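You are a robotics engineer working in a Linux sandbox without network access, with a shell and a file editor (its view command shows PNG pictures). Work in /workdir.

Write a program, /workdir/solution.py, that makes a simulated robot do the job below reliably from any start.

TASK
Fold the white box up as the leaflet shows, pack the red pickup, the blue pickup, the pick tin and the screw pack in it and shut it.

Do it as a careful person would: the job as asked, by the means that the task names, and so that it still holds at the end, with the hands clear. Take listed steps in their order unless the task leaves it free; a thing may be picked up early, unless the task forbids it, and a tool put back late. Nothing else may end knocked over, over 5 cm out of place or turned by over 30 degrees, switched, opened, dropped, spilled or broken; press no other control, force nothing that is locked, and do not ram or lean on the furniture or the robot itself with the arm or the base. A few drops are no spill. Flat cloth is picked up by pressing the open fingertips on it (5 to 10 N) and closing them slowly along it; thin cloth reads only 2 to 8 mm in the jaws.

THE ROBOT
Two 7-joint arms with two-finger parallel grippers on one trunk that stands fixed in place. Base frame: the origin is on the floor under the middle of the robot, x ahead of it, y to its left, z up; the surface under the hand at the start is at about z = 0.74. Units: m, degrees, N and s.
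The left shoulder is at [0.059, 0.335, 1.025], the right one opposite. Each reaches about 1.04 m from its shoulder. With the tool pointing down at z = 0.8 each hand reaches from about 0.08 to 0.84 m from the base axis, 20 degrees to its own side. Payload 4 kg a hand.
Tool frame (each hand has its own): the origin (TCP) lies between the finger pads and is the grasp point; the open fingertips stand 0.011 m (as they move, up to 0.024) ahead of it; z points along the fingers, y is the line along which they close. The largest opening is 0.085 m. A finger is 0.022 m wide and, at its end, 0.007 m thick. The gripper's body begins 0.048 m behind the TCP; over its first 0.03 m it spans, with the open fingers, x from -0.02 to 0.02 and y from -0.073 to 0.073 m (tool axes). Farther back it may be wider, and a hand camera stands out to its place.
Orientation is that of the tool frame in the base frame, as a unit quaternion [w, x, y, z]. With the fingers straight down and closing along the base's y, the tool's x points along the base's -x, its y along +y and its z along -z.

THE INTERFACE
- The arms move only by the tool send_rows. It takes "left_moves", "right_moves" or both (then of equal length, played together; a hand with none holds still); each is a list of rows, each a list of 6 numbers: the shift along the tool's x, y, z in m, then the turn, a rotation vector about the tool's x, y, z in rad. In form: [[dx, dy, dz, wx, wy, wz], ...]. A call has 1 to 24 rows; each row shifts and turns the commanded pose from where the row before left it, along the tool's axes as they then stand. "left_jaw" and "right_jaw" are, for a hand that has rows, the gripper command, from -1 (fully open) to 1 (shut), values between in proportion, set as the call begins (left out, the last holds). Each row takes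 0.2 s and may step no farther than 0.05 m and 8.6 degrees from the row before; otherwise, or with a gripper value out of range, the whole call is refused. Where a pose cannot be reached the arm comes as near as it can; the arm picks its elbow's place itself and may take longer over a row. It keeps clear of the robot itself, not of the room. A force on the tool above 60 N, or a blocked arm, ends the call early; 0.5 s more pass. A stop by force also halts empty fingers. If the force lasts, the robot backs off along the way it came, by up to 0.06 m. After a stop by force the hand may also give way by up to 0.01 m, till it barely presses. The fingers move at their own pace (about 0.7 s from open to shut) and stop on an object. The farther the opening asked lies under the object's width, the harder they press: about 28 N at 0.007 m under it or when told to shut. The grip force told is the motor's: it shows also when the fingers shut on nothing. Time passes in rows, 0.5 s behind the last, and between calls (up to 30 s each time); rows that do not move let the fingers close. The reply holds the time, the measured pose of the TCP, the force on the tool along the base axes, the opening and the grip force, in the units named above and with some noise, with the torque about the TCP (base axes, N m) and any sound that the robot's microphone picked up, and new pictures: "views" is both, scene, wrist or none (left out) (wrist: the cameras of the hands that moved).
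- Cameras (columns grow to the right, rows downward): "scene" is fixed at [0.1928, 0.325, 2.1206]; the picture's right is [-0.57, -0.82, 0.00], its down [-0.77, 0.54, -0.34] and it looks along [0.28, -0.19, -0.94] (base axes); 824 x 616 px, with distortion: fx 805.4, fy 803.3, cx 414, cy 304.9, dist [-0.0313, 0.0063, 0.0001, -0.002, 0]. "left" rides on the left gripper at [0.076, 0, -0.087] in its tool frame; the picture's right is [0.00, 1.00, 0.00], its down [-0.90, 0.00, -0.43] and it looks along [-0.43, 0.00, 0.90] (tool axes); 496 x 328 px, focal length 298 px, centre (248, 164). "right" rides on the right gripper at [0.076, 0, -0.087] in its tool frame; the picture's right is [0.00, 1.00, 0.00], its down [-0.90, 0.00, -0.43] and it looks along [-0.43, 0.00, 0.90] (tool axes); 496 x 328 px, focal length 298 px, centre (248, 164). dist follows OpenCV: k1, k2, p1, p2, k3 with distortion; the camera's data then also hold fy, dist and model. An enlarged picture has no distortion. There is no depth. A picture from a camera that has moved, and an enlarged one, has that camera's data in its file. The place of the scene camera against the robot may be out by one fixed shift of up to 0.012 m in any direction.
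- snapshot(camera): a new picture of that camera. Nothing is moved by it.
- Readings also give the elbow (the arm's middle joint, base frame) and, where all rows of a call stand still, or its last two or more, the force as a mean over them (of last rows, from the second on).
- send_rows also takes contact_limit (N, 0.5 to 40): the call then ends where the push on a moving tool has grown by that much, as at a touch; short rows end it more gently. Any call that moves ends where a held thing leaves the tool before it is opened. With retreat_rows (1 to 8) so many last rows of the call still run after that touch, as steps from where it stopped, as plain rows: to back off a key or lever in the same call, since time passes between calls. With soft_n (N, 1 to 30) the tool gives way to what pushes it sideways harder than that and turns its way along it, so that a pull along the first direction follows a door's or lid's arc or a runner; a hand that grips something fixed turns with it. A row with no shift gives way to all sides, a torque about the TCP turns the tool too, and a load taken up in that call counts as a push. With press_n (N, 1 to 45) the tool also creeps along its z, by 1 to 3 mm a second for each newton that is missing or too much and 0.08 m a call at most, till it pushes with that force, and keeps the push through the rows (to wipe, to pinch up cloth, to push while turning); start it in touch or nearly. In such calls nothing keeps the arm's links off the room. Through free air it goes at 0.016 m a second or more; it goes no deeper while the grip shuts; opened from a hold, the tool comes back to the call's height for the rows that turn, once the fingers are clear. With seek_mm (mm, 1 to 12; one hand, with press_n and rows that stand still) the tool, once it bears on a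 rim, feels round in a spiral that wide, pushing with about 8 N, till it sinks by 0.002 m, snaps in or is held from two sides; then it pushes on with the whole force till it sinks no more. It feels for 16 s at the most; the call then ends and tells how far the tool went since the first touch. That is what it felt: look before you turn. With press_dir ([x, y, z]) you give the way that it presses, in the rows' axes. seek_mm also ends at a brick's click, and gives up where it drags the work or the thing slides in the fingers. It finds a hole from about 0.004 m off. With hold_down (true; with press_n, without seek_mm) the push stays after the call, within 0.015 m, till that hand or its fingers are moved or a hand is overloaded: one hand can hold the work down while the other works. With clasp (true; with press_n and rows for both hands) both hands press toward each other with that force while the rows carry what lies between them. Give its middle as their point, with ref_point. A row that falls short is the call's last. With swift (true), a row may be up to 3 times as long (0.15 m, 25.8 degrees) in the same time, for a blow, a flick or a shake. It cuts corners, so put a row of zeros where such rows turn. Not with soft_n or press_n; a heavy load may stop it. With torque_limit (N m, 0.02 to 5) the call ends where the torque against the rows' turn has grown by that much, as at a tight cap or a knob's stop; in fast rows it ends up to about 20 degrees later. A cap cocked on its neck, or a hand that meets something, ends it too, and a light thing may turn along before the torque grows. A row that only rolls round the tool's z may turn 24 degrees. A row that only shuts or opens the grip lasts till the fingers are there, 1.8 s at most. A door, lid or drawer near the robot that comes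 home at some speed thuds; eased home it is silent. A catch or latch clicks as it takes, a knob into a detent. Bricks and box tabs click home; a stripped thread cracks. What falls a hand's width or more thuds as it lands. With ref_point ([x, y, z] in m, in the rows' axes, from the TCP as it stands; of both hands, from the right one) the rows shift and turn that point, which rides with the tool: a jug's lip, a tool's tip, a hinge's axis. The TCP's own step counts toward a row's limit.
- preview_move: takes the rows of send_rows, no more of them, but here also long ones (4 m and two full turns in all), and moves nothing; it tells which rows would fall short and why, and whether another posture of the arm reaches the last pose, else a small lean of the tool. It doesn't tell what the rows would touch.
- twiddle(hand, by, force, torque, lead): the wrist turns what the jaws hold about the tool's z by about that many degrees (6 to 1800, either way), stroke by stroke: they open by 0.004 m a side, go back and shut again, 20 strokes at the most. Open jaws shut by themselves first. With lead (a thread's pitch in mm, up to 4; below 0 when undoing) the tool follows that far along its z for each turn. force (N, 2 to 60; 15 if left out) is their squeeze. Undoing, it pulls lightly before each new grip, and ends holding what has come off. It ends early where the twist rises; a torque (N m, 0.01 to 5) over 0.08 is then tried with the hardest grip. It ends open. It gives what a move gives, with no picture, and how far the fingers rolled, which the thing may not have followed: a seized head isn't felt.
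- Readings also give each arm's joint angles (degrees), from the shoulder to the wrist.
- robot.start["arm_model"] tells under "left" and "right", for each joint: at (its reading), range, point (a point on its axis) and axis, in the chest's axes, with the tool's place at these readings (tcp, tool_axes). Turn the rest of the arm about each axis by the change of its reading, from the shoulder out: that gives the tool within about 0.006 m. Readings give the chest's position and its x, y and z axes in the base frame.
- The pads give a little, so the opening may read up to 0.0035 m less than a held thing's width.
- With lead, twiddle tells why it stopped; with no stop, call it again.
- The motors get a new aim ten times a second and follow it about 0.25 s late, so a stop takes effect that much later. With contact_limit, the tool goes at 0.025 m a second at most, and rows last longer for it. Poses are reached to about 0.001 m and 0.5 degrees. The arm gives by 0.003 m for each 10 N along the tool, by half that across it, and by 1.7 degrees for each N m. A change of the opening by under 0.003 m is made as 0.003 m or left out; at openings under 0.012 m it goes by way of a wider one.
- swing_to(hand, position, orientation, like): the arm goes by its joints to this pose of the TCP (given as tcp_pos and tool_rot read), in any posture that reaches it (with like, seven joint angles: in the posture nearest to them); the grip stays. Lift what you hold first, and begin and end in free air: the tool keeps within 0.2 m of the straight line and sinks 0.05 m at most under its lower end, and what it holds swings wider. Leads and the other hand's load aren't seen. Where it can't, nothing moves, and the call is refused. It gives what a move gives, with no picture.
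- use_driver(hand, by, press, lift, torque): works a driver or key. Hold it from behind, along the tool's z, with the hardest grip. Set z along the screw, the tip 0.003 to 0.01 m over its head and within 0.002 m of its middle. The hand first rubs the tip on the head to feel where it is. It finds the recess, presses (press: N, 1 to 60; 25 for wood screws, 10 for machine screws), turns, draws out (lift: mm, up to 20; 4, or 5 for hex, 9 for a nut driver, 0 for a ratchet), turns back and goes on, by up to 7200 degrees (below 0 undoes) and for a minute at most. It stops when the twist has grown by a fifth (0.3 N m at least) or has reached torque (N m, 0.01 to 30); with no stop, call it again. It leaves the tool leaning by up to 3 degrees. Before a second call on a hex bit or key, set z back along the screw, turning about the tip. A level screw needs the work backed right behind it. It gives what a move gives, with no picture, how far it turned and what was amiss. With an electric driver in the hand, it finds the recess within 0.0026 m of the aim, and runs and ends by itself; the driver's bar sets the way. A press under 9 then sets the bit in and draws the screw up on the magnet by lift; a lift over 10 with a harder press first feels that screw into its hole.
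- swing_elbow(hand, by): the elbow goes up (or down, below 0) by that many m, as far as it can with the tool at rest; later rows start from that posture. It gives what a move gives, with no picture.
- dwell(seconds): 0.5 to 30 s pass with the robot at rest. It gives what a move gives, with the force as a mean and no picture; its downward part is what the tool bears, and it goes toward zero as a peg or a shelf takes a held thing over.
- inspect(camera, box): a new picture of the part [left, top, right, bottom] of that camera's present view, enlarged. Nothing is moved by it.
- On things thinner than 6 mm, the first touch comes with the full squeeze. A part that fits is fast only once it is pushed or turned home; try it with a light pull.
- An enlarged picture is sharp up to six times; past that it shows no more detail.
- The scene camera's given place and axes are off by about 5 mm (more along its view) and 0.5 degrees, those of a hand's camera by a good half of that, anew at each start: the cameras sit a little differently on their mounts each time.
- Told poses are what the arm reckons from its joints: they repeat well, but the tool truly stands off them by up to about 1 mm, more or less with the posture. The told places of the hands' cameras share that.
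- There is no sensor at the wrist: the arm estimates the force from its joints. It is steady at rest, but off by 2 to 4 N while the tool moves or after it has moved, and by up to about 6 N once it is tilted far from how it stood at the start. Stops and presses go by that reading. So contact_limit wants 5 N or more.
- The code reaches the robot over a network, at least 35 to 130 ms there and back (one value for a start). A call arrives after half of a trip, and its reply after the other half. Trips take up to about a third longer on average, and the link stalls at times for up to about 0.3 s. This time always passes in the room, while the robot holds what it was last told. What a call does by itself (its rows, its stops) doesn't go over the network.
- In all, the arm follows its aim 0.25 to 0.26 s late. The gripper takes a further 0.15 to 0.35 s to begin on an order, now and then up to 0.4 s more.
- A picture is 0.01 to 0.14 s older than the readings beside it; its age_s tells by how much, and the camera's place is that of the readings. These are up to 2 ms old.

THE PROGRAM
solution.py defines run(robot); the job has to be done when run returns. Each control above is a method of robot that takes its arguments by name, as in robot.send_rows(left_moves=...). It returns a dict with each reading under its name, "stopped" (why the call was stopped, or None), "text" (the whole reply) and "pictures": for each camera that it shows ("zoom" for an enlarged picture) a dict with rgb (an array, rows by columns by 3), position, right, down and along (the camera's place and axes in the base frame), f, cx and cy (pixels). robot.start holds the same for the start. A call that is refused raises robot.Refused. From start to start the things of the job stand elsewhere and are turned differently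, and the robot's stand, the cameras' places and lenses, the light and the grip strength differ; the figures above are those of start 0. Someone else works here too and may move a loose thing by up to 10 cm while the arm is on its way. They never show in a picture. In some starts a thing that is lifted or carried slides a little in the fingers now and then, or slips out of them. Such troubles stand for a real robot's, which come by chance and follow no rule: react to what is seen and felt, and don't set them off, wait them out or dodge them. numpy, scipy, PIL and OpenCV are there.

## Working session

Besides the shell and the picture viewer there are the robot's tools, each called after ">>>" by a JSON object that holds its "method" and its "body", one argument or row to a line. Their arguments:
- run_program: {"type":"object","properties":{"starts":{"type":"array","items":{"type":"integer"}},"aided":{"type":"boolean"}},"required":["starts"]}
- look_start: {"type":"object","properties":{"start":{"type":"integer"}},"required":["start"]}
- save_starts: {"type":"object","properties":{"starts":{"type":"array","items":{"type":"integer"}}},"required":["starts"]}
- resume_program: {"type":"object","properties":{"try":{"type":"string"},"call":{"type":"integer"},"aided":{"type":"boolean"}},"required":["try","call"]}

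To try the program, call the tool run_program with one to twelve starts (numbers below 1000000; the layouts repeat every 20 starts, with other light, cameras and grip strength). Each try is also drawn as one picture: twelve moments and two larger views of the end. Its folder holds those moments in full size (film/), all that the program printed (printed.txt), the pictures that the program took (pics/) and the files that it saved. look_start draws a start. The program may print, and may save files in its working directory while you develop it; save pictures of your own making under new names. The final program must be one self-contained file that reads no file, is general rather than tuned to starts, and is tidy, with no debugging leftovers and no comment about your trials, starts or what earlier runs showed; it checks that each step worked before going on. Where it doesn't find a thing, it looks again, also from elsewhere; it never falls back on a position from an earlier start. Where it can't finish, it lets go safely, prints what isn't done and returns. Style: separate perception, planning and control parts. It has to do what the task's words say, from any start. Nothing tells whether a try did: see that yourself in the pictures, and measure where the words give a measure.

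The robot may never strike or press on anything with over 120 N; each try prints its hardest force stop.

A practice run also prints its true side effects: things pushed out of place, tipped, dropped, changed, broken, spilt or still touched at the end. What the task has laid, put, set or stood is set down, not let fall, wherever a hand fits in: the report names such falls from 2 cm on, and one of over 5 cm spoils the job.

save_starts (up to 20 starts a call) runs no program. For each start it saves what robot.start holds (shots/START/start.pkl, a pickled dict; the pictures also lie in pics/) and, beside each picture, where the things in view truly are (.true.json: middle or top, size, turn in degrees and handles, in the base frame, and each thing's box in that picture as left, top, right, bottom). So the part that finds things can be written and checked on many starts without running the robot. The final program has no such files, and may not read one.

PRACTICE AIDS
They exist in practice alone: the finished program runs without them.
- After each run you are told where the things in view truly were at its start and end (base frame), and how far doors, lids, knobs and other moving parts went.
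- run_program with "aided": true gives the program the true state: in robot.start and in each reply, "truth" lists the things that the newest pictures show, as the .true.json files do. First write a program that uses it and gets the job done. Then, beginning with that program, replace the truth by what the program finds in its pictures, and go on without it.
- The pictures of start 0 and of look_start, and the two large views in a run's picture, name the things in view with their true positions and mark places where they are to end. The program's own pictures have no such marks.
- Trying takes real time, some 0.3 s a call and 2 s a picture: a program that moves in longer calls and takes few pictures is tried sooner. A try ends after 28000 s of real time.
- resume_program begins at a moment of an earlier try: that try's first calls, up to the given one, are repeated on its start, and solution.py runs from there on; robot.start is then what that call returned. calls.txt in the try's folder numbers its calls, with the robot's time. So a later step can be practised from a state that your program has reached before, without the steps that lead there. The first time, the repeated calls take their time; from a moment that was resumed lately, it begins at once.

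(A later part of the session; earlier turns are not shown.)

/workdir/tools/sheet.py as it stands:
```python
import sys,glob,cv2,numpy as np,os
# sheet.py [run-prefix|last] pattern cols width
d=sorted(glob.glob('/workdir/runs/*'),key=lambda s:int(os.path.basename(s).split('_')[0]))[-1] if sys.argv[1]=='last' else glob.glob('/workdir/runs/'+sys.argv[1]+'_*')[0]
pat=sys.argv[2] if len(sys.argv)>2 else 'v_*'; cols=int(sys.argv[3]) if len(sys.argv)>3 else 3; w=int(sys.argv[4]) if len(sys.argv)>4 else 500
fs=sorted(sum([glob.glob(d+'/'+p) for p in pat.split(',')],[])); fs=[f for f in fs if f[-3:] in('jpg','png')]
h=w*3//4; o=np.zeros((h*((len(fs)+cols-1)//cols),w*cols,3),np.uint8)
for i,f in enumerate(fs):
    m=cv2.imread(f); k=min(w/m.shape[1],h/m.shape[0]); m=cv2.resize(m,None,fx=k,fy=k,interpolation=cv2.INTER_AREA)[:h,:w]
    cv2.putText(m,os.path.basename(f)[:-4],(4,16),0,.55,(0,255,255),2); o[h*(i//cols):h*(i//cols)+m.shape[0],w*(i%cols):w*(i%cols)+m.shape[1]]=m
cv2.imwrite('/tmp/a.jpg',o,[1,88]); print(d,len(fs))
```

View /tmp/a.jpg

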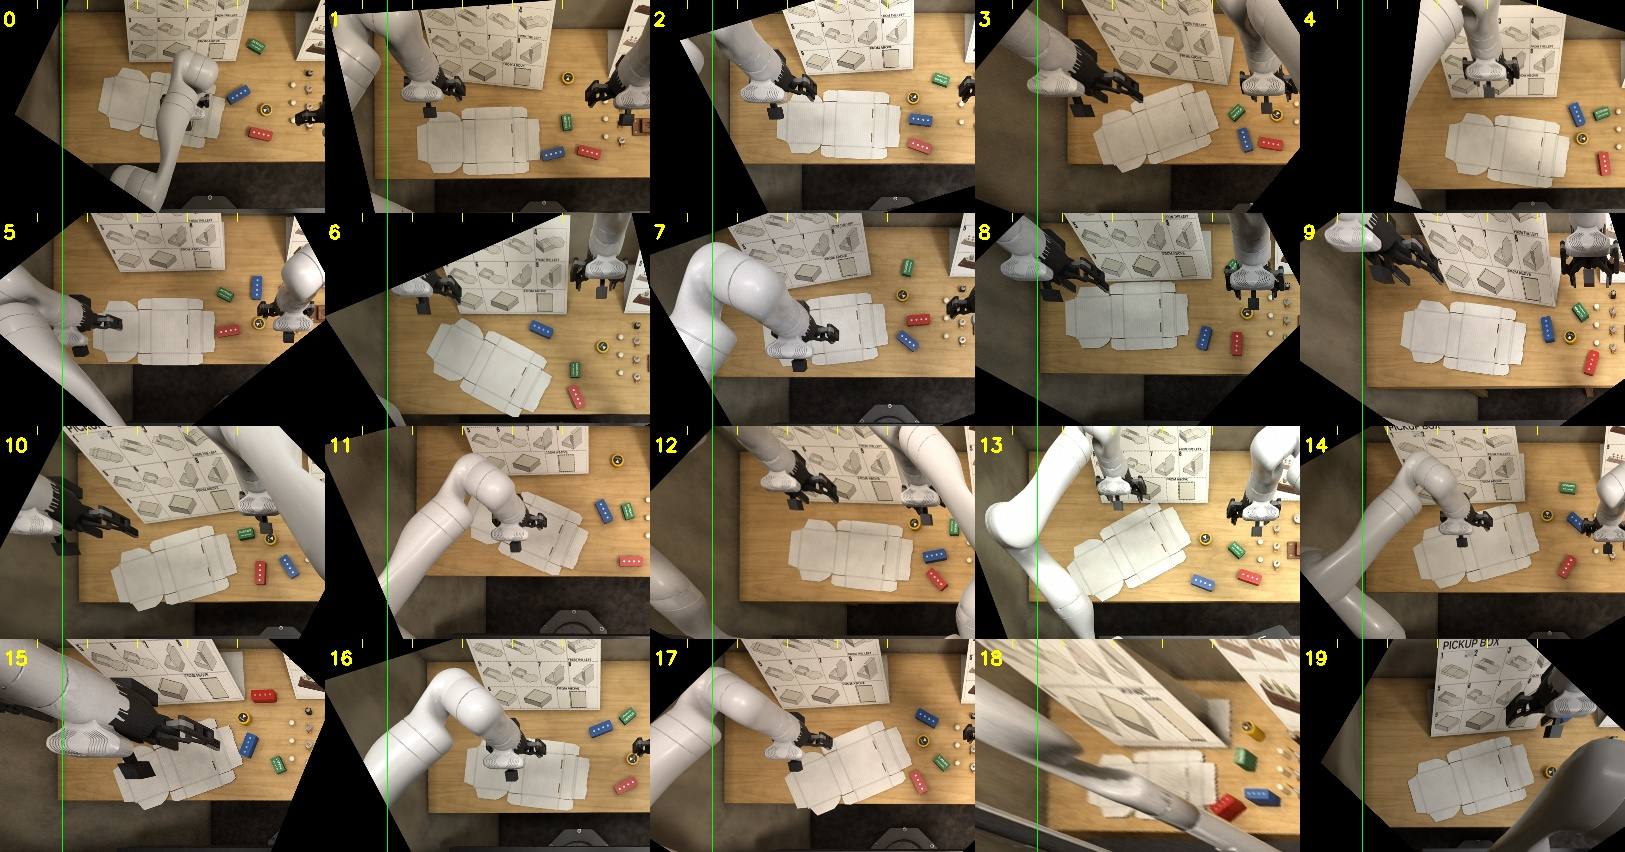

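```bash
cd /workdir && cat dev/lib.py && cat mk pr
```

```text
import re, numpy as np, pickle, cv2
from scipy.spatial.transform import Rotation as Rot
np.set_printoptions(suppress=True, linewidth=200, precision=4)
def unit(v):
    v=np.asarray(v,float); return v/np.linalg.norm(v)
def T(R=np.eye(3),p=(0,0,0)):
    M=np.eye(4); M[:3,:3]=R; M[:3,3]=p; return M
def rot(axis,deg): return Rot.from_rotvec(unit(axis)*np.radians(deg)).as_matrix()
def rx(d): return rot((1,0,0),d)
def ry(d): return rot((0,1,0),d)
def rz(d): return rot((0,0,1),d)
DOWN=np.diag([-1.,1,-1])
def ori(spin=0,lean=0,toward=0):
    """spin: CCW from camera-toward-robot; lean: wrist leans by that to azimuth toward"""
    a=np.radians(toward)
    return rot((-np.sin(a),np.cos(a),0),lean)@rz(spin)@DOWN
def mpose(r,h):
    q=r[h+'_tool_rot']; return T(Rot.from_quat([q[1],q[2],q[3],q[0]]).as_matrix(),r[h+'_tcp_pos'])
def interp(A,B,t,tip=0.024):
    w=Rot.from_matrix(A[:3,:3].T@B[:3,:3]).as_rotvec()
    R=A[:3,:3]@Rot.from_rotvec(w*t).as_matrix()
    p=(A[:3,3]+A[:3,2]*tip)*(1-t)+(B[:3,3]+B[:3,2]*tip)*t
    return T(R,p-R[:,2]*tip)
def row(A,B):
    D=np.linalg.inv(A)@B
    return [float(x) for x in np.r_[D[:3,3],Rot.from_matrix(D[:3,:3]).as_rotvec()]]
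def hand_boxes(w):
    o=w/2; t=24-13*(w/85)**2
    B=[(-11,11,o,o+11.5,t-40,t),(-11,11,-o-11.5,-o,t-40,t),(-13.5,13.5,-30-o,30+o,-35,t-40),(-19,19,-max(60,30+o),max(60,30+o),-70,-35),(-19,19,-40,40,-96,-70),(-35,35,-35,35,-200,-96),(-44,44,-44,44,-350,-200),
       (64,98,-12,12,-116,-84),(35,82,-45,45,-161,-136),(-55,-32,-12,12,-119,-81)]
    return np.array(B,float).reshape(-1,3,2)
def box_points(B):
    out=[]
    for b in B:
        g=np.stack(np.meshgrid(*[np.linspace(lo,hi,max(2,int((hi-lo)/14)+2)) for lo,hi in b],indexing='ij'),-1).reshape(-1,3)
        out.append(g[((g==b[:,0])|(g==b[:,1])).sum(1)>=2])
    return np.concatenate(out)
def gap_to(P,B):
    d=np.maximum(B[None,:,:,0]-P[:,None],P[:,None]-B[None,:,:,1])
    return np.where(d.max(2)>0,np.linalg.norm(np.maximum(d,0),axis=2),d.max(2))
def clearance(Ma,wa,Mb,wb):
    A,B=hand_boxes(wa),hand_boxes(wb); out=[]
    for M,X,Y in((np.linalg.inv(Mb)@Ma,A,B),(np.linalg.inv(Ma)@Mb,B,A)):
        out.append(gap_to(box_points(X)@M[:3,:3].T+M[:3,3]*1000,Y).min())
    return min(out)
import builtins
def print(*a,**k):
    with open('log.txt','a') as f: builtins.print(*a,file=f,**k)
class Bot:
    def __init__(s,robot):
        s.r=robot; s.last=robot.start; s.cmd={h:mpose(s.last,h) for h in('left','right')}; s.truth={}; s.n=0; s.note(robot.start); s.box=np.eye(4); s.verbose=True; s.watch=[]; s.least=-4
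    def note(s,r):
        if 'left_tcp_pos' in r: s.last=r
        for t in r.get('truth') or []: s.truth[t['name']]=t
        s.fresh=[t['name'] for t in r.get('truth') or []]
        return r
    def unload(s,h,d):
        s.cmd[h][:3,3]+=s.box[:3,:3]@np.array(d)/1000
    def true_box(s):
        b=s.truth['white box']; s.box=T(rz(b['yaw']),[b['centre'][0],b['centre'][1],0.740])
    def at(s,p,R,tip=0.024,off=(0,0)):
        """tool pose with the tip point (tool x,y offsets mm) at p (mm, box frame)"""
        return s.box@T(R,np.array(p)/1000-R@np.array([off[0]/1000,off[1]/1000,tip]))
    def tip(s,h,cmd=False,tip=0.024):
        M=np.linalg.inv(s.box)@(s.cmd[h] if cmd else mpose(s.last,h)); return (M[:3,3]+M[:3,2]*tip)*1000
    def force(s,h): return s.box[:3,:3].T@np.array(s.last[h+'_wrist_force'])
    def log(s,tag,hs=('left','right')):
        f=lambda v:'['+' '.join(f'{x:.1f}' for x in v)+']'
        print(s.n,tag,' | '.join(f"{h[0]} {f(s.tip(h))} e{f(s.tip(h)-s.tip(h,True))} {np.degrees(np.linalg.norm(row(s.cmd[h],mpose(s.last,h))[3:])):.1f}d F{f(s.force(h))} w{s.last[h+'_width']*1000:.1f}"+(f" E{s.last['left_elbow'][1]:.2f}" if h=='left' else '') for h in hs), (s.last['stopped'] or '')[:70], *[l for l in s.last['text'].split('\n') if re.search('sound|heard|click|thud',l)], *[f"{n}={s.truth['white box '+n]['now']:.0f}" for n in s.watch if 'white box '+n in s.fresh])
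    def go(s,left=None,right=None,step=0.04,turn=8,tag='',lj=None,rj=None,**kw):
        W={h:(w if isinstance(w,list) else [w]) for h,w in(('left',left),('right',right)) if w is not None}
        n=max(len(w) for w in W.values())
        for w in W.values(): w+= [w[-1]]*(n-len(w))
        P={h:[s.cmd[h]] for h in W}
        for i in range(n):
            k=1
            for h in W:
                d=row(P[h][-1],W[h][i]); k=max(k,int(np.ceil(np.linalg.norm(d[:3])/step-1e-6)),int(np.ceil(np.degrees(np.linalg.norm(d[3:]))/turn-1e-6)))
            for h in W:
                A=P[h][-1]; P[h]+=[interp(A,W[h][i],(j+1)/k) for j in range(k)]
        N=len(next(iter(P.values())))-1
        wd={h:(s.last[h+'_width']*1000 if j is None else (1-j)*42.6) for h,j in(('left',lj),('right',rj))}
        at=lambda h,i:P[h][i] if h in P else mpose(s.last,h)
        c=[clearance(at('left',i),wd['left'],at('right',i),wd['right']) for i in range(1,N+1,max(1,N//12))]
        if min(c)<12: print('CLEAR',tag,np.round(c))
        if min(c)<s.least: raise RuntimeError('hands would collide '+tag)
        for a in range(0,N,24):
            b=min(N,a+24); args=dict(kw)
            for h in W: args[h+'_moves']=[row(P[h][i],P[h][i+1]) for i in range(a,b)]
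            if lj is not None: args['left_jaw']=lj
            if rj is not None: args['right_jaw']=rj
            r=s.note(s.r.send_rows(**args)); s.n+=1
            for h in W: s.cmd[h]=P[h][b]
            if r['stopped'] and 'held thing' in r['stopped']: print('LEFT-TOOL stop',r['stopped'][:200])
            if r['stopped'] or 'press_n' in kw:
                m=re.search(r'row (\d+)',r['stopped'] or '')
                for h in W:
                    M=mpose(r,h)
                    if m and 'press_n' not in kw:
                        i=a+int(m.group(1))-1; A,B=P[h][i],P[h][i+1]; d=B[:3,3]-A[:3,3]
                        s.cmd[h]=interp(A,B,(M[:3,3]-A[:3,3])@d/(d@d) if d@d>1e-10 else 0)
                    else: s.cmd[h][:3,3]=M[:3,3]
                if s.verbose: s.log(tag,list(W))
                if re.search('passed its limit|blocked',r['stopped'] or ''): raise RuntimeError(r['stopped'])
                return r
        if s.verbose: s.log(tag,list(W))
        return r
    def angles(s):
        print('   ',{n[10:]:s.truth[n]['now'] for n in s.fresh if 'now' in s.truth[n]}, [(s.truth[n]['centre'],s.truth[n]['yaw'],s.truth[n]['tilt']) for n in s.fresh if n=='white box'])
    def look(s,name=None,cam='scene',half=0.22,c=(0,0,0)):
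        if cam=='scene':
            p=s.r.start['pictures'].get('scene') if hasattr(s,'scene')==False else s.scene
            if p is None: p=s.r.snapshot(camera='scene')['pictures']['scene']; s.n+=1
            s.scene=p
            d=(s.box@np.r_[np.array(c)/1000,1])[:3]-p['position']; z=d@p['along']; u=p['cx']+p['f']*(d@p['right'])/z; v=p['cy']+p['f']*(d@p['down'])/z; k=p['f']*half/z
            r=s.r.inspect(camera='scene',box=[int(max(0,u-k)),int(max(0,v-k*.75)),int(min(823,u+k)),int(min(615,v+k*.75))]); pic=r['pictures']['zoom']
        else:
            r=s.r.snapshot(camera=cam); pic=r['pictures'][cam]
        s.note(r); s.n+=1
        if name: cv2.imwrite(f'v_{s.n:03d}_{name}.jpg',pic['rgb'][...,::-1])
        s.angles(); return pic
#!/bin/bash
cd /workdir; cat dev/lib.py "$@" > solution.py; python3 -m py_compile solution.py
#!/bin/bash
d=$(ls -d /workdir/runs/* | sort -V | tail -1); cut -c1-${2:-200} $d/log.txt | sed 's/stopped in row \([0-9]*\) ([a-z ]*): the force on the tool changed by[a-z ]\{0,9\}/STOP\1 /; s/left /l./g; s/right /r./g; s/ w0.0//g' | grep -E "${1:-.}"
```

```bash
cd /workdir && cat dev/steps.py && cat dev/e2.py && cat dev/e_front.py
```

```text
S=np.sin; C=np.cos; rad=np.radians
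def sind(a): return np.sin(rad(a))
def cosd(a): return np.cos(rad(a))
def spin_of(M):
    z=M[:3,2]; ax=np.cross(z,[0,0,-1]); n=np.linalg.norm(ax)
    R=(Rot.from_rotvec(ax/n*np.arctan2(n,-z[2])).as_matrix() if n>1e-9 else np.eye(3))@M[:3,:3]
    return np.degrees(np.arctan2(-R[1,0],-R[0,0]))
def wrap_spin(h,s): return (s+20)%360-20 if h=='left' else (s-60)%360-300
def travel(b,lj=None,rj=None,z=130,tag='travel',**goal):
    """up, across (spinning the allowed way), down"""
    W={}
    for h,G in goal.items():
        A=b.cmd[h]; ta=A[:3,3]+A[:3,2]*.024; tg=G[:3,3]+G[:3,2]*.024
        H=max(0.74+z/1000,min(ta[2],tg[2]))
        A1=A.copy(); A1[2,3]+=max(0,H-ta[2]); G1=G.copy(); G1[2,3]+=max(0,H-tg[2])
        s0,s1=wrap_spin(h,spin_of(A)),wrap_spin(h,spin_of(G))
        G0=G1.copy(); G0[:3,:3]=G1[:3,:3]@rz(s1-s0)
        mid=[]
        for t in (.25,.5,.75,1):
            M=interp(A1,G0,t); M[:3,:3]=M[:3,:3]@rz(-(s1-s0)*t); mid.append(M)
        W[h]=[A1]+mid+[G]
    return b.go(**W,lj=lj,rj=rj,tag=tag)
def shift(b,h,d):
    M=b.cmd[h].copy(); M[:3,3]+=b.box[:3,:3]@np.array(d)/1000; return M
def hold(b,h,xy,R,n=35,z0=3):
    f0=b.force(h)[2]
    b.go(**{h:b.at((*xy,z0-8),R)},contact_limit=6,step=0.002,tag='touch')
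    b.go(**{h:shift(b,h,(0,0,-8))},step=0.003,tag='press')
    f=b.force(h)[2]-f0
    b.go(**{h:shift(b,h,(0,0,-np.clip(8*(n/max(f,8)-1),-4,20)))},step=0.003,tag='press')
def support(R,m,D=20):
    """offset (mm) from the tip to the finger's farthest point along m, over its first D mm"""
    P=np.array([[x,y*w,-d] for x in(-11,11) for y in(-1,1) for w,d in((7,0),(11.5,5),(11.5,D))])@R.T
    return (P@m).max()
def side(b,sg,w,o,RW,RO):
    y=0
    travel(b,lj=1,rj=1,**{o:b.at((-sg*35,y,18),RO),w:b.at((sg*152,y,10),RW)})
    b.go(**{w:b.at((sg*152,y,-5),RW)},contact_limit=6,step=0.002,tag='table')
    z=b.tip(w)[2]
    hold(b,o,(-sg*35,y),RO,38)
    x=145
    arc=lambda a,pre:b.at((sg*(x-48.5+(48.5-pre)*cosd(a)),y,z+(48.5-pre)*sind(a)),RW)
    H0=b.cmd[o].copy(); H1=shift(b,o,(sg*8,0,0))
    b.go(**{w:[arc(0,0),arc(0,13)],o:[H0,H1]},step=0.003,tag='load')
    x=sg*b.tip(w)[0]
    b.go(**{w:[arc(a,13) for a in (5,10,15,20,25,30,35,40)]+[arc(40,13)]*8},step=0.003,tag='lift')
    b.go(**{w:[arc(40,-6),b.at((sg*(x+6),y,z+25),RW),b.at((sg*(x+6),y,z+2),RW)],o:[H0]},step=0.01,tag='rel')
    H=86.5
    def P(a,r=36):
        if a<90: return b.at((sg*(H+48.5*cosd(a)+1.5*sind(a)+11-np.interp(a,[15,40,80],[10,8,0])),y,max(z+2,1.5+48.5*sind(a)-13)),RW)
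        return b.at((sg*(H+r*cosd(a)+1.5*sind(a)+11),y,1.5+r*sind(a)-1.5*cosd(a)),RW)
    b.go(**{w:[P(a) for a in range(15,46,10)]},step=0.005,tag='fold')
    b.go(**{w:[P(a) for a in range(57,148,10)]},step=0.007,tag='fold')
    b.note(b.r.dwell(seconds=5)); b.n+=1; b.log('held',[w])
    b.go(**{w:[P(120),P(100),b.at((sg*118,y,38),RW),b.at((sg*118,y,70),RW)]},step=0.01,tag='rel')
def ear(b,sg,end,w,R,s=82,top=140,r=40):
    u=np.array([sg*cosd(s),0,sind(s)]); nin=np.array([-sg*sind(s),0,cosd(s)]); e0=np.array([0,end,0.])
    def P(a,gap=0):
        d=e0*cosd(a)+nin*sind(a); m=-e0*sind(a)+nin*cosd(a)
        p=np.array([sg*86.5,end*73.2,1.5])+u*27+d*r
        return b.at(p-m*(1.5+gap+support(R,m)),R)
    travel(b,z=75,**{w:P(-5,5)})
    b.go(**{w:[P(a) for a in range(0,top+1,10)]},step=0.008,tag='ear')
    b.note(b.r.dwell(seconds=5)); b.n+=1; b.log('held',[w])
    G=P(65); G[2,3]+=0.04
    b.go(**{w:[P(a) for a in range(top-15,64,-15)]+[P(65),G]},step=0.012,tag='rel')
def chain(f,t,i,r):
    d=lambda a:np.array([0,-cosd(a),sind(a)])
    a=f+t+i
    return np.array([0,-76.5,1.5])+48.2*d(f)+7*d(f+t)+r*d(a), np.array([0,sind(a),cosd(a)])
def jaw(w): return float(np.clip(1-2*w/85.3,-1,1))
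def tiplen(w): return (24-(56.8-np.sqrt(57**2-(w/2-5)**2))*0.94)/1000
def flat(b,H,u,L,w,o,hxy,RW,RO,top,r=30):
    """fold a flat flap: hinge point H (xy), outward unit u, length L"""
    H=np.array(H,float); u=np.array(u,float)
    A=lambda d,z:b.at((*(H+u*d),z),RW)
    travel(b,lj=1,rj=1,z=110,**{o:b.at((*hxy,18),RO),w:A(L+17,10)})
    b.go(**{w:A(L+17,-5)},contact_limit=6,step=0.002,tag='table')
    z=b.tip(w)[2]
    hold(b,o,hxy,RO,38)
    x=L+10
    arc=lambda a,pre:A(x-L+(L-pre)*cosd(a),z+(L-pre)*sind(a))
    H0=b.cmd[o].copy(); H1=shift(b,o,(*(u*8),0))
    b.go(**{w:[arc(0,0),arc(0,13)],o:[H0,H1]},step=0.003,tag='load')
    x=(b.tip(w)[:2]-H)@u
    b.go(**{w:[arc(a,13) for a in (5,10,15,20,25,30,35,40,45)]+[arc(45,13)]*8},step=0.003,tag='lift')
    b.go(**{w:[arc(45,-6),A(x+6,z+25),A(x+6,z+2)],o:[H0]},step=0.01,tag='rel')
    def P(a):
        if a<90: return A(L*cosd(a)+1.5*sind(a)+11-np.interp(a,[15,40,80],[10,8,0]),max(z+2,1.5+L*sind(a)-(L-r)))
        return A(r*cosd(a)+1.5*sind(a)+11,1.5+r*sind(a)-1.5*cosd(a))
    b.go(**{w:[P(a) for a in range(15,46,10)]},step=0.005,tag='fold')
    b.go(**{w:[P(a) for a in range(55,126,10)]},step=0.007,tag='fold')
    for a in range(135,top+1,10): b.go(**{w:[P(a-5),P(a)]},step=0.007,tag=f'fold{a}')
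    b.note(b.r.dwell(seconds=5)); b.n+=1; b.log('held',[w])
    b.go(**{w:[P(a) for a in range(top-15,89,-15)]+[A(30,r),A(30,70)]},step=0.01,tag='rel')
def unhold(b,h):
    b.go(**{h:shift(b,h,(0,0,45))},step=0.01,tag='up'); b.cmd[h]=mpose(b.last,h)
def about(b,M,y,z,deg):
    P=b.box@T(p=(0,y/1000,z/1000)); return P@T(rx(deg))@np.linalg.inv(P)@M
def elbow(b,h='left',by=0.5):
    e=b.last[h+'_elbow']; r=b.note(b.r.swing_elbow(hand=h,by=by)); b.n+=1; print(b.n,'elbow',e,r[h+'_elbow'],r[h+'_joint angles'],r['stopped'])
def run(robot):
    b=Bot(robot); b.watch=['left back ear','back wall','lid']
    b.look(); b.true_box()
    elbow(b)
    G=b.at((-81,205,12),ori(90,30,90))
    travel(b,z=110,left=G@T(p=(0,0,-0.05)),lj=jaw(35))
    elbow(b)
    b.go(right=[b.cmd['right']]*4,rj=jaw(40),tag='open')
    RO=ori(-90,50,-90)
    b.go(right=b.at((0,-73,90),ori(0)),tag='up')
    travel(b,z=90,rj=1,right=b.at((20,30,20),RO))
    hold(b,'right',(20,30),RO,25)
    b.go(left=[G]*5,tag='in'); b.go(left=[G]*5,lj=1,tag='grip')
    b.look(c=(0,100,50))
    for a in (30,60,80,92):
        b.go(left=[about(b,G,76.6,1.5,x) for x in np.linspace(a-(30 if a<70 else 20 if a==80 else 12),a,7)[1:]],step=0.015,tag=f'a{a}')
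    b.note(robot.dwell(seconds=5)); b.n+=1
    b.look('a',c=(0,50,80))
    b.go(left=[about(b,G,76.6,1.5,x) for x in np.linspace(92,55,8)],step=0.02,tag='back')
    b.go(left=[b.cmd['left']]*4,lj=jaw(35),tag='open')
    b.go(left=b.cmd['left']@T(p=(0,0,-0.06)),tag='out')
    b.look('b',c=(0,50,80))
def run(robot):
    b=Bot(robot); b.watch=['front wall','wall top','inner wall','left side','left front ear','right front ear']
    b.true_box()
    K=lambda y,z,l:b.at((0,y,z),ori(-90,l,-90),off=(11,0))
    pol=lambda a,r,l:K(-76.5-r*cosd(a),1.5+r*sind(a),l)
    b.go(right=[pol(a,83,25) for a in range(100,49,-10)]+[K(-175,80,25)],step=0.02,tag='rel')
    def F(y,z,w,l): return b.at((0,y,z),ori(0,l,-90),tip=tiplen(w)-0.0035,off=(0,w/2+3.5))
    def Q(f,t,i,r,w,l):
        p,m=chain(f,t,i,r); p=p-m*5
        return F(p[1],p[2],w,l)
    W=46
    b.go(right=[F(-150,80,W,25),F(-140,76,W,25)],rj=jaw(W),tag='pre')
    b.go(right=[Q(48,24,3,39,W,25),Q(60,30,5,39,W,25),Q(72,34,6,39,W,20)],step=0.006,tag='raise')
    for s in ((80,38,8,39,W,15),(88,40,8,39,W,10),(88,55,12,39,W,5),(88,70,14,38,W,0),(88,80,14,37,W,0),(88,85,22,36,W,0),(88,85,34,36,W,0),(88,85,46,35,W,0)):
        b.go(right=Q(*s),step=0.004,tag=str(s))
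    b.look('a',c=(0,-60,30),half=0.16)
    for w,z in((36,26),(28,22),(20,20),(14,18)):
        b.go(right=[F(-80+w+3.5,z,w,0)]*3,rj=jaw(w),step=0.004,tag=f'w{w}')
    b.go(right=[F(-78+10+3.5,18,10,0)]*5,rj=1,step=0.004,tag='shut')
    b.look('b',c=(0,-60,30),half=0.16)
    b.go(right=[b.cmd['right']]*5,rj=jaw(40),tag='open')
    b.look('c',c=(0,-60,30),half=0.16)
```

```bash
cd /workdir && sed -i "s/def elbow(b,h='left',by=0.5)/def elbow(b,h='left',by=0.4)/" dev/steps.py && ./mk dev/steps.py dev/e2.py
```

```text
(no output)
```

>>> {"method": "resume_program", "body": {
  "try": "029_start2",
  "call": 172,
  "aided": true
}}

```text
start 2: the program ran to its end; ended at 420 s after 24 calls; force stops 0; side effects: order box is still touched; order box front is still touched; order box roll is still touched; picture: runs/031_start2/film.png
truly, at the start (base frame, m): white box middle [0.504, 0.146, 0.741], turned -2.0 degrees; red pickup middle [0.416, -0.113, 0.75], turned 70.0 degrees; white box inside top [0.504, 0.147, 0.743], turned -2.0 degrees; blue pickup middle [0.518, -0.115, 0.75], turned 83.0 degrees; pick tin middle [0.604, -0.086, 0.749], turned -160.0 degrees; screw pack middle [0.676, -0.196, 0.749], turned 71.0 degrees; cream dome knob middle [0.51, -0.275, 0.749], turned 90.0 degrees; white box back wall middle [0.508, 0.246, 0.741], turned to -0.0 degrees (shut 90.0, open 0.0); control pot middle [0.489, -0.341, 0.756], turned -82.0 degrees; cream dome knob middle [0.58, -0.275, 0.749], turned 90.0 degrees; white box left back ear middle [0.397, 0.25, 0.741], turned to 0.0 degrees (shut 90.0, open 0.0); control pot middle [0.559, -0.338, 0.756], turned -102.0 degrees; white box lid middle [0.512, 0.342, 0.741], turned to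 0.0 degrees (shut 90.0, open 0.0); white box left lid wing middle [0.412, 0.349, 0.741], turned to 0.0 degrees (shut 90.0, open 0.0); white box left side middle [0.393, 0.15, 0.741], turned to 0.0 degrees (shut 90.0, open 0.0); white box right back ear middle [0.618, 0.241, 0.741], turned to 0.0 degrees (shut 90.0, open 0.0)
truly, at the end (base frame, m): white box middle [0.515, 0.151, 0.741], turned -3.0 degrees; red pickup middle [0.416, -0.113, 0.75], turned 70.0 degrees; white box inside top [0.515, 0.152, 0.743], turned -3.0 degrees; blue pickup middle [0.519, -0.118, 0.75], turned 83.0 degrees; screw pack middle [0.676, -0.196, 0.749], turned 71.0 degrees; white box right side middle [0.602, 0.146, 0.766], turned to 88.7 degrees (shut 90.0, open 0.0); white box right back ear middle [0.579, 0.223, 0.766], turned to 86.2 degrees (shut 90.0, open 0.0); white box inner wall middle [0.512, 0.081, 0.767], turned to 101.4 degrees (shut 90.0, open 0.0); white box back wall middle [0.52, 0.245, 0.758], turned to 41.9 degrees (shut 90.0, open 0.0); white box front wall middle [0.512, 0.074, 0.766], turned to 89.8 degrees (shut 90.0, open 0.0); white box wall top middle [0.512, 0.077, 0.79], turned to 77.5 degrees (shut 90.0, open 0.0); white box right front ear middle [0.569, 0.074, 0.766], turned to 89.6 degrees (shut 90.0, open 0.0); white box left back ear middle [0.459, 0.229, 0.766], turned to 84.9 degrees (shut 90.0, open 0.0); white box left lid wing middle [0.441, 0.31, 0.837], turned to 89.7 degrees (shut 90.0, open 0.0); white box left side middle [0.428, 0.155, 0.766], turned to 88.7 degrees (shut 90.0, open 0.0); white box left front ear middle [0.454, 0.08, 0.766], turned to 89.6 degrees (shut 90.0, open 0.0)
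truly, parts that move: white box back wall turns from 90 (shut) to 0 (open) degrees: -0 at the start, -0 to 90.5 on the way, 41.9 at the end; white box left back ear turns from 90 (shut) to 0 (open) degrees: 0 at the start, 0 to 84.9 on the way, 84.9 at the end; white box lid turns from 90 (shut) to 0 (open) degrees: 0 at the start, 0 to 3.6 on the way, 0.2 at the end; white box left lid wing turns from 90 (shut) to 0 (open) degrees: 0 at the start, 0 to 97.8 on the way, 89.7 at the end; white box left side turns from 90 (shut) to 0 (open) degrees: 0 at the start, 0 to 88.8 on the way, 88.7 at the end; white box right back ear turns from 90 (shut) to 0 (open) degrees: 0 at the start, 0 to 90 on the way, 86.2 at the end; white box inner wall turns from 90 (shut) to 0 (open) degrees: 100.9 at the start, 100.9 to 101.4 on the way, 101.4 at the end; white box wall top turns from 90 (shut) to 0 (open) degrees: 79.6 at the start, 77.5 to 79.6 on the way, 77.5 at the end
```

```bash
cd /workdir && ./pr . 260 && python3 tools/sheet.py last 'v_*' 3 500
```

```text
    {'inner wall': 100.9, 'wall top': 79.6, 'front wall': 89.6, 'r.front ear': 89.6, 'r.back ear': 86.2, 'back wall': -0.0, 'l.side': 88.8, 'r.side': 88.8, 'r.lid wing': 91.8, 'lid': 0.0} [([0.514, 0.149, 0.742], -3.0, 0)]
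3 elbow [0.314, 0.3819, 1.3571] [0.314, 0.3819, 1.3559] [-10.3, 38.2, -11.6, 101.0, -19.6, 34.0, 20.1] None
4 travel l [-80.5 232.4 58.5] e[0.5 2.4 3.2] 0.5d F[1.6 0.1 1.2] w34.8 E0.58  lid=0
5 elbow [0.235, 0.5841, 1.3109] [0.269, 0.523, 1.3349] [-41.5, 42.8, -18.4, 104.4, -17.5, 51.2, 132.4] None
6 open r [-0.3 -74.1 14.6] e[-0.2 -0.1 0.0] 0.0d F[-0.4 -0.4 -1.0] w40.4  lid=-0
7 up r [-0.3 -73.2 90.8] e[-0.3 -0.2 0.8] 0.4d F[0.2 0.1 0.2] w40.4  lid=-0
8 travel r [19.3 30.5 19.9] e[-0.7 0.5 -0.1] 0.2d F[-0.6 0.1 -0.6]  l.back ear=84 back wall=-0
9 touch r [19.4 29.2 11.6] e[-0.6 -0.8 -0.0] 0.2d F[-0.4 -1.4 1.3] STOP7 eft back ear=84 back wall=-0
10 press r [19.4 29.3 11.2] e[-0.6 -0.7 7.6] 0.1d F[-3.4 -5.1 13.0]  l.back ear=84 back wall=0
11 press r [19.5 29.3 10.7] e[-0.5 -0.7 13.9] 0.3d F[-5.4 -7.7 21.9]  l.back ear=84 back wall=0
12 in l [-81.8 204.9 11.5] e[-0.8 -0.1 -0.5] 0.3d F[-0.4 -0.3 0.5] w34.8 E0.53  back wall=0 lid=-0
13 grip l [-82.5 205.4 11.6] e[-1.5 0.4 -0.4] 0.2d F[-0.8 2.1 1.5] w3.2 E0.53  back wall=0 lid=0
    {'l.lid wing': 90.1, 'r.side': 88.8, 'r.back ear': 86.1, 'inner wall': 101.0, 'front wall': 89.6, 'wall top': 77.9, 'lid': 0.0, 'r.front ear': 89.6, 'lid flap': 101.3, 'back wall': 0.0} [([0.514, 0.149, 0.741], -3.0, 0)]
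15 a30 l [-81.8 184.6 73.5] e[-0.8 2.1 -1.3] 0.5d F[-0.2 3.9 -0.1] w3.2 E0.34  back wall=27 lid=4
16 a60 l [-81.5 133.9 118.2] e[-0.5 2.2 0.3] 0.4d F[1.9 5.1 2.3] w2.9 E0.19  back wall=58 lid=3
CLEAR a80 [35. 23. 14. 12. 12. 13.]
17 a80 l [-81.5 89.5 130.7] e[-0.5 0.9 1.0] 0.6d F[-1.1 1.8 3.7] w2.9 E0.09  back wall=79 lid=2
18 a92 l [-81.4 62.8 130.1] e[-0.4 1.2 0.7] 0.6d F[2.6 3.3 2.7] w2.9 E0.03  back wall=90 lid=2
    {'l.lid wing': 89.3, 'r.side': 88.7, 'back wall': 90.5, 'r.back ear': 90.0, 'inner wall': 101.4, 'front wall': 89.9, 'wall top': 77.5, 'lid': 2.3, 'r.front ear': 89.6, 'lid flap': 101.3} [([0.515, 0.151, 0.741], -3.0, 0)]
CLEAR back [13. 13. 14. 12. 12. 27. 45. 61.]
21 back l [-81.9 142.7 114.2] e[-0.9 1.1 1.5] 0.4d F[-0.6 1.8 3.4] w3.2 E0.21  back wall=54 lid=2
22 open l [-81.7 142.9 114.0] e[-0.7 1.3 1.3] 0.4d F[0.0 -0.7 1.8] w34.8 E0.21  l.back ear=85 back wall=42 lid=0
23 out l [-81.9 117.1 166.9] e[-0.9 0.8 -0.2] 0.6d F[1.5 0.9 -0.3] w34.8 E0.23  l.back ear=85 back wall=42
    {'r.side': 88.7, 'r.back ear': 86.2, 'inner wall': 101.4, 'back wall': 41.9, 'front wall': 89.8, 'wall top': 77.5, 'r.front ear': 89.6, 'l.back ear': 84.9, 'l.lid wing': 89.7, 'l.side': 88.7} [([0.515, 0.151, 0.741], -3.0, 0)]
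/workdir/runs/031_start2 2
```

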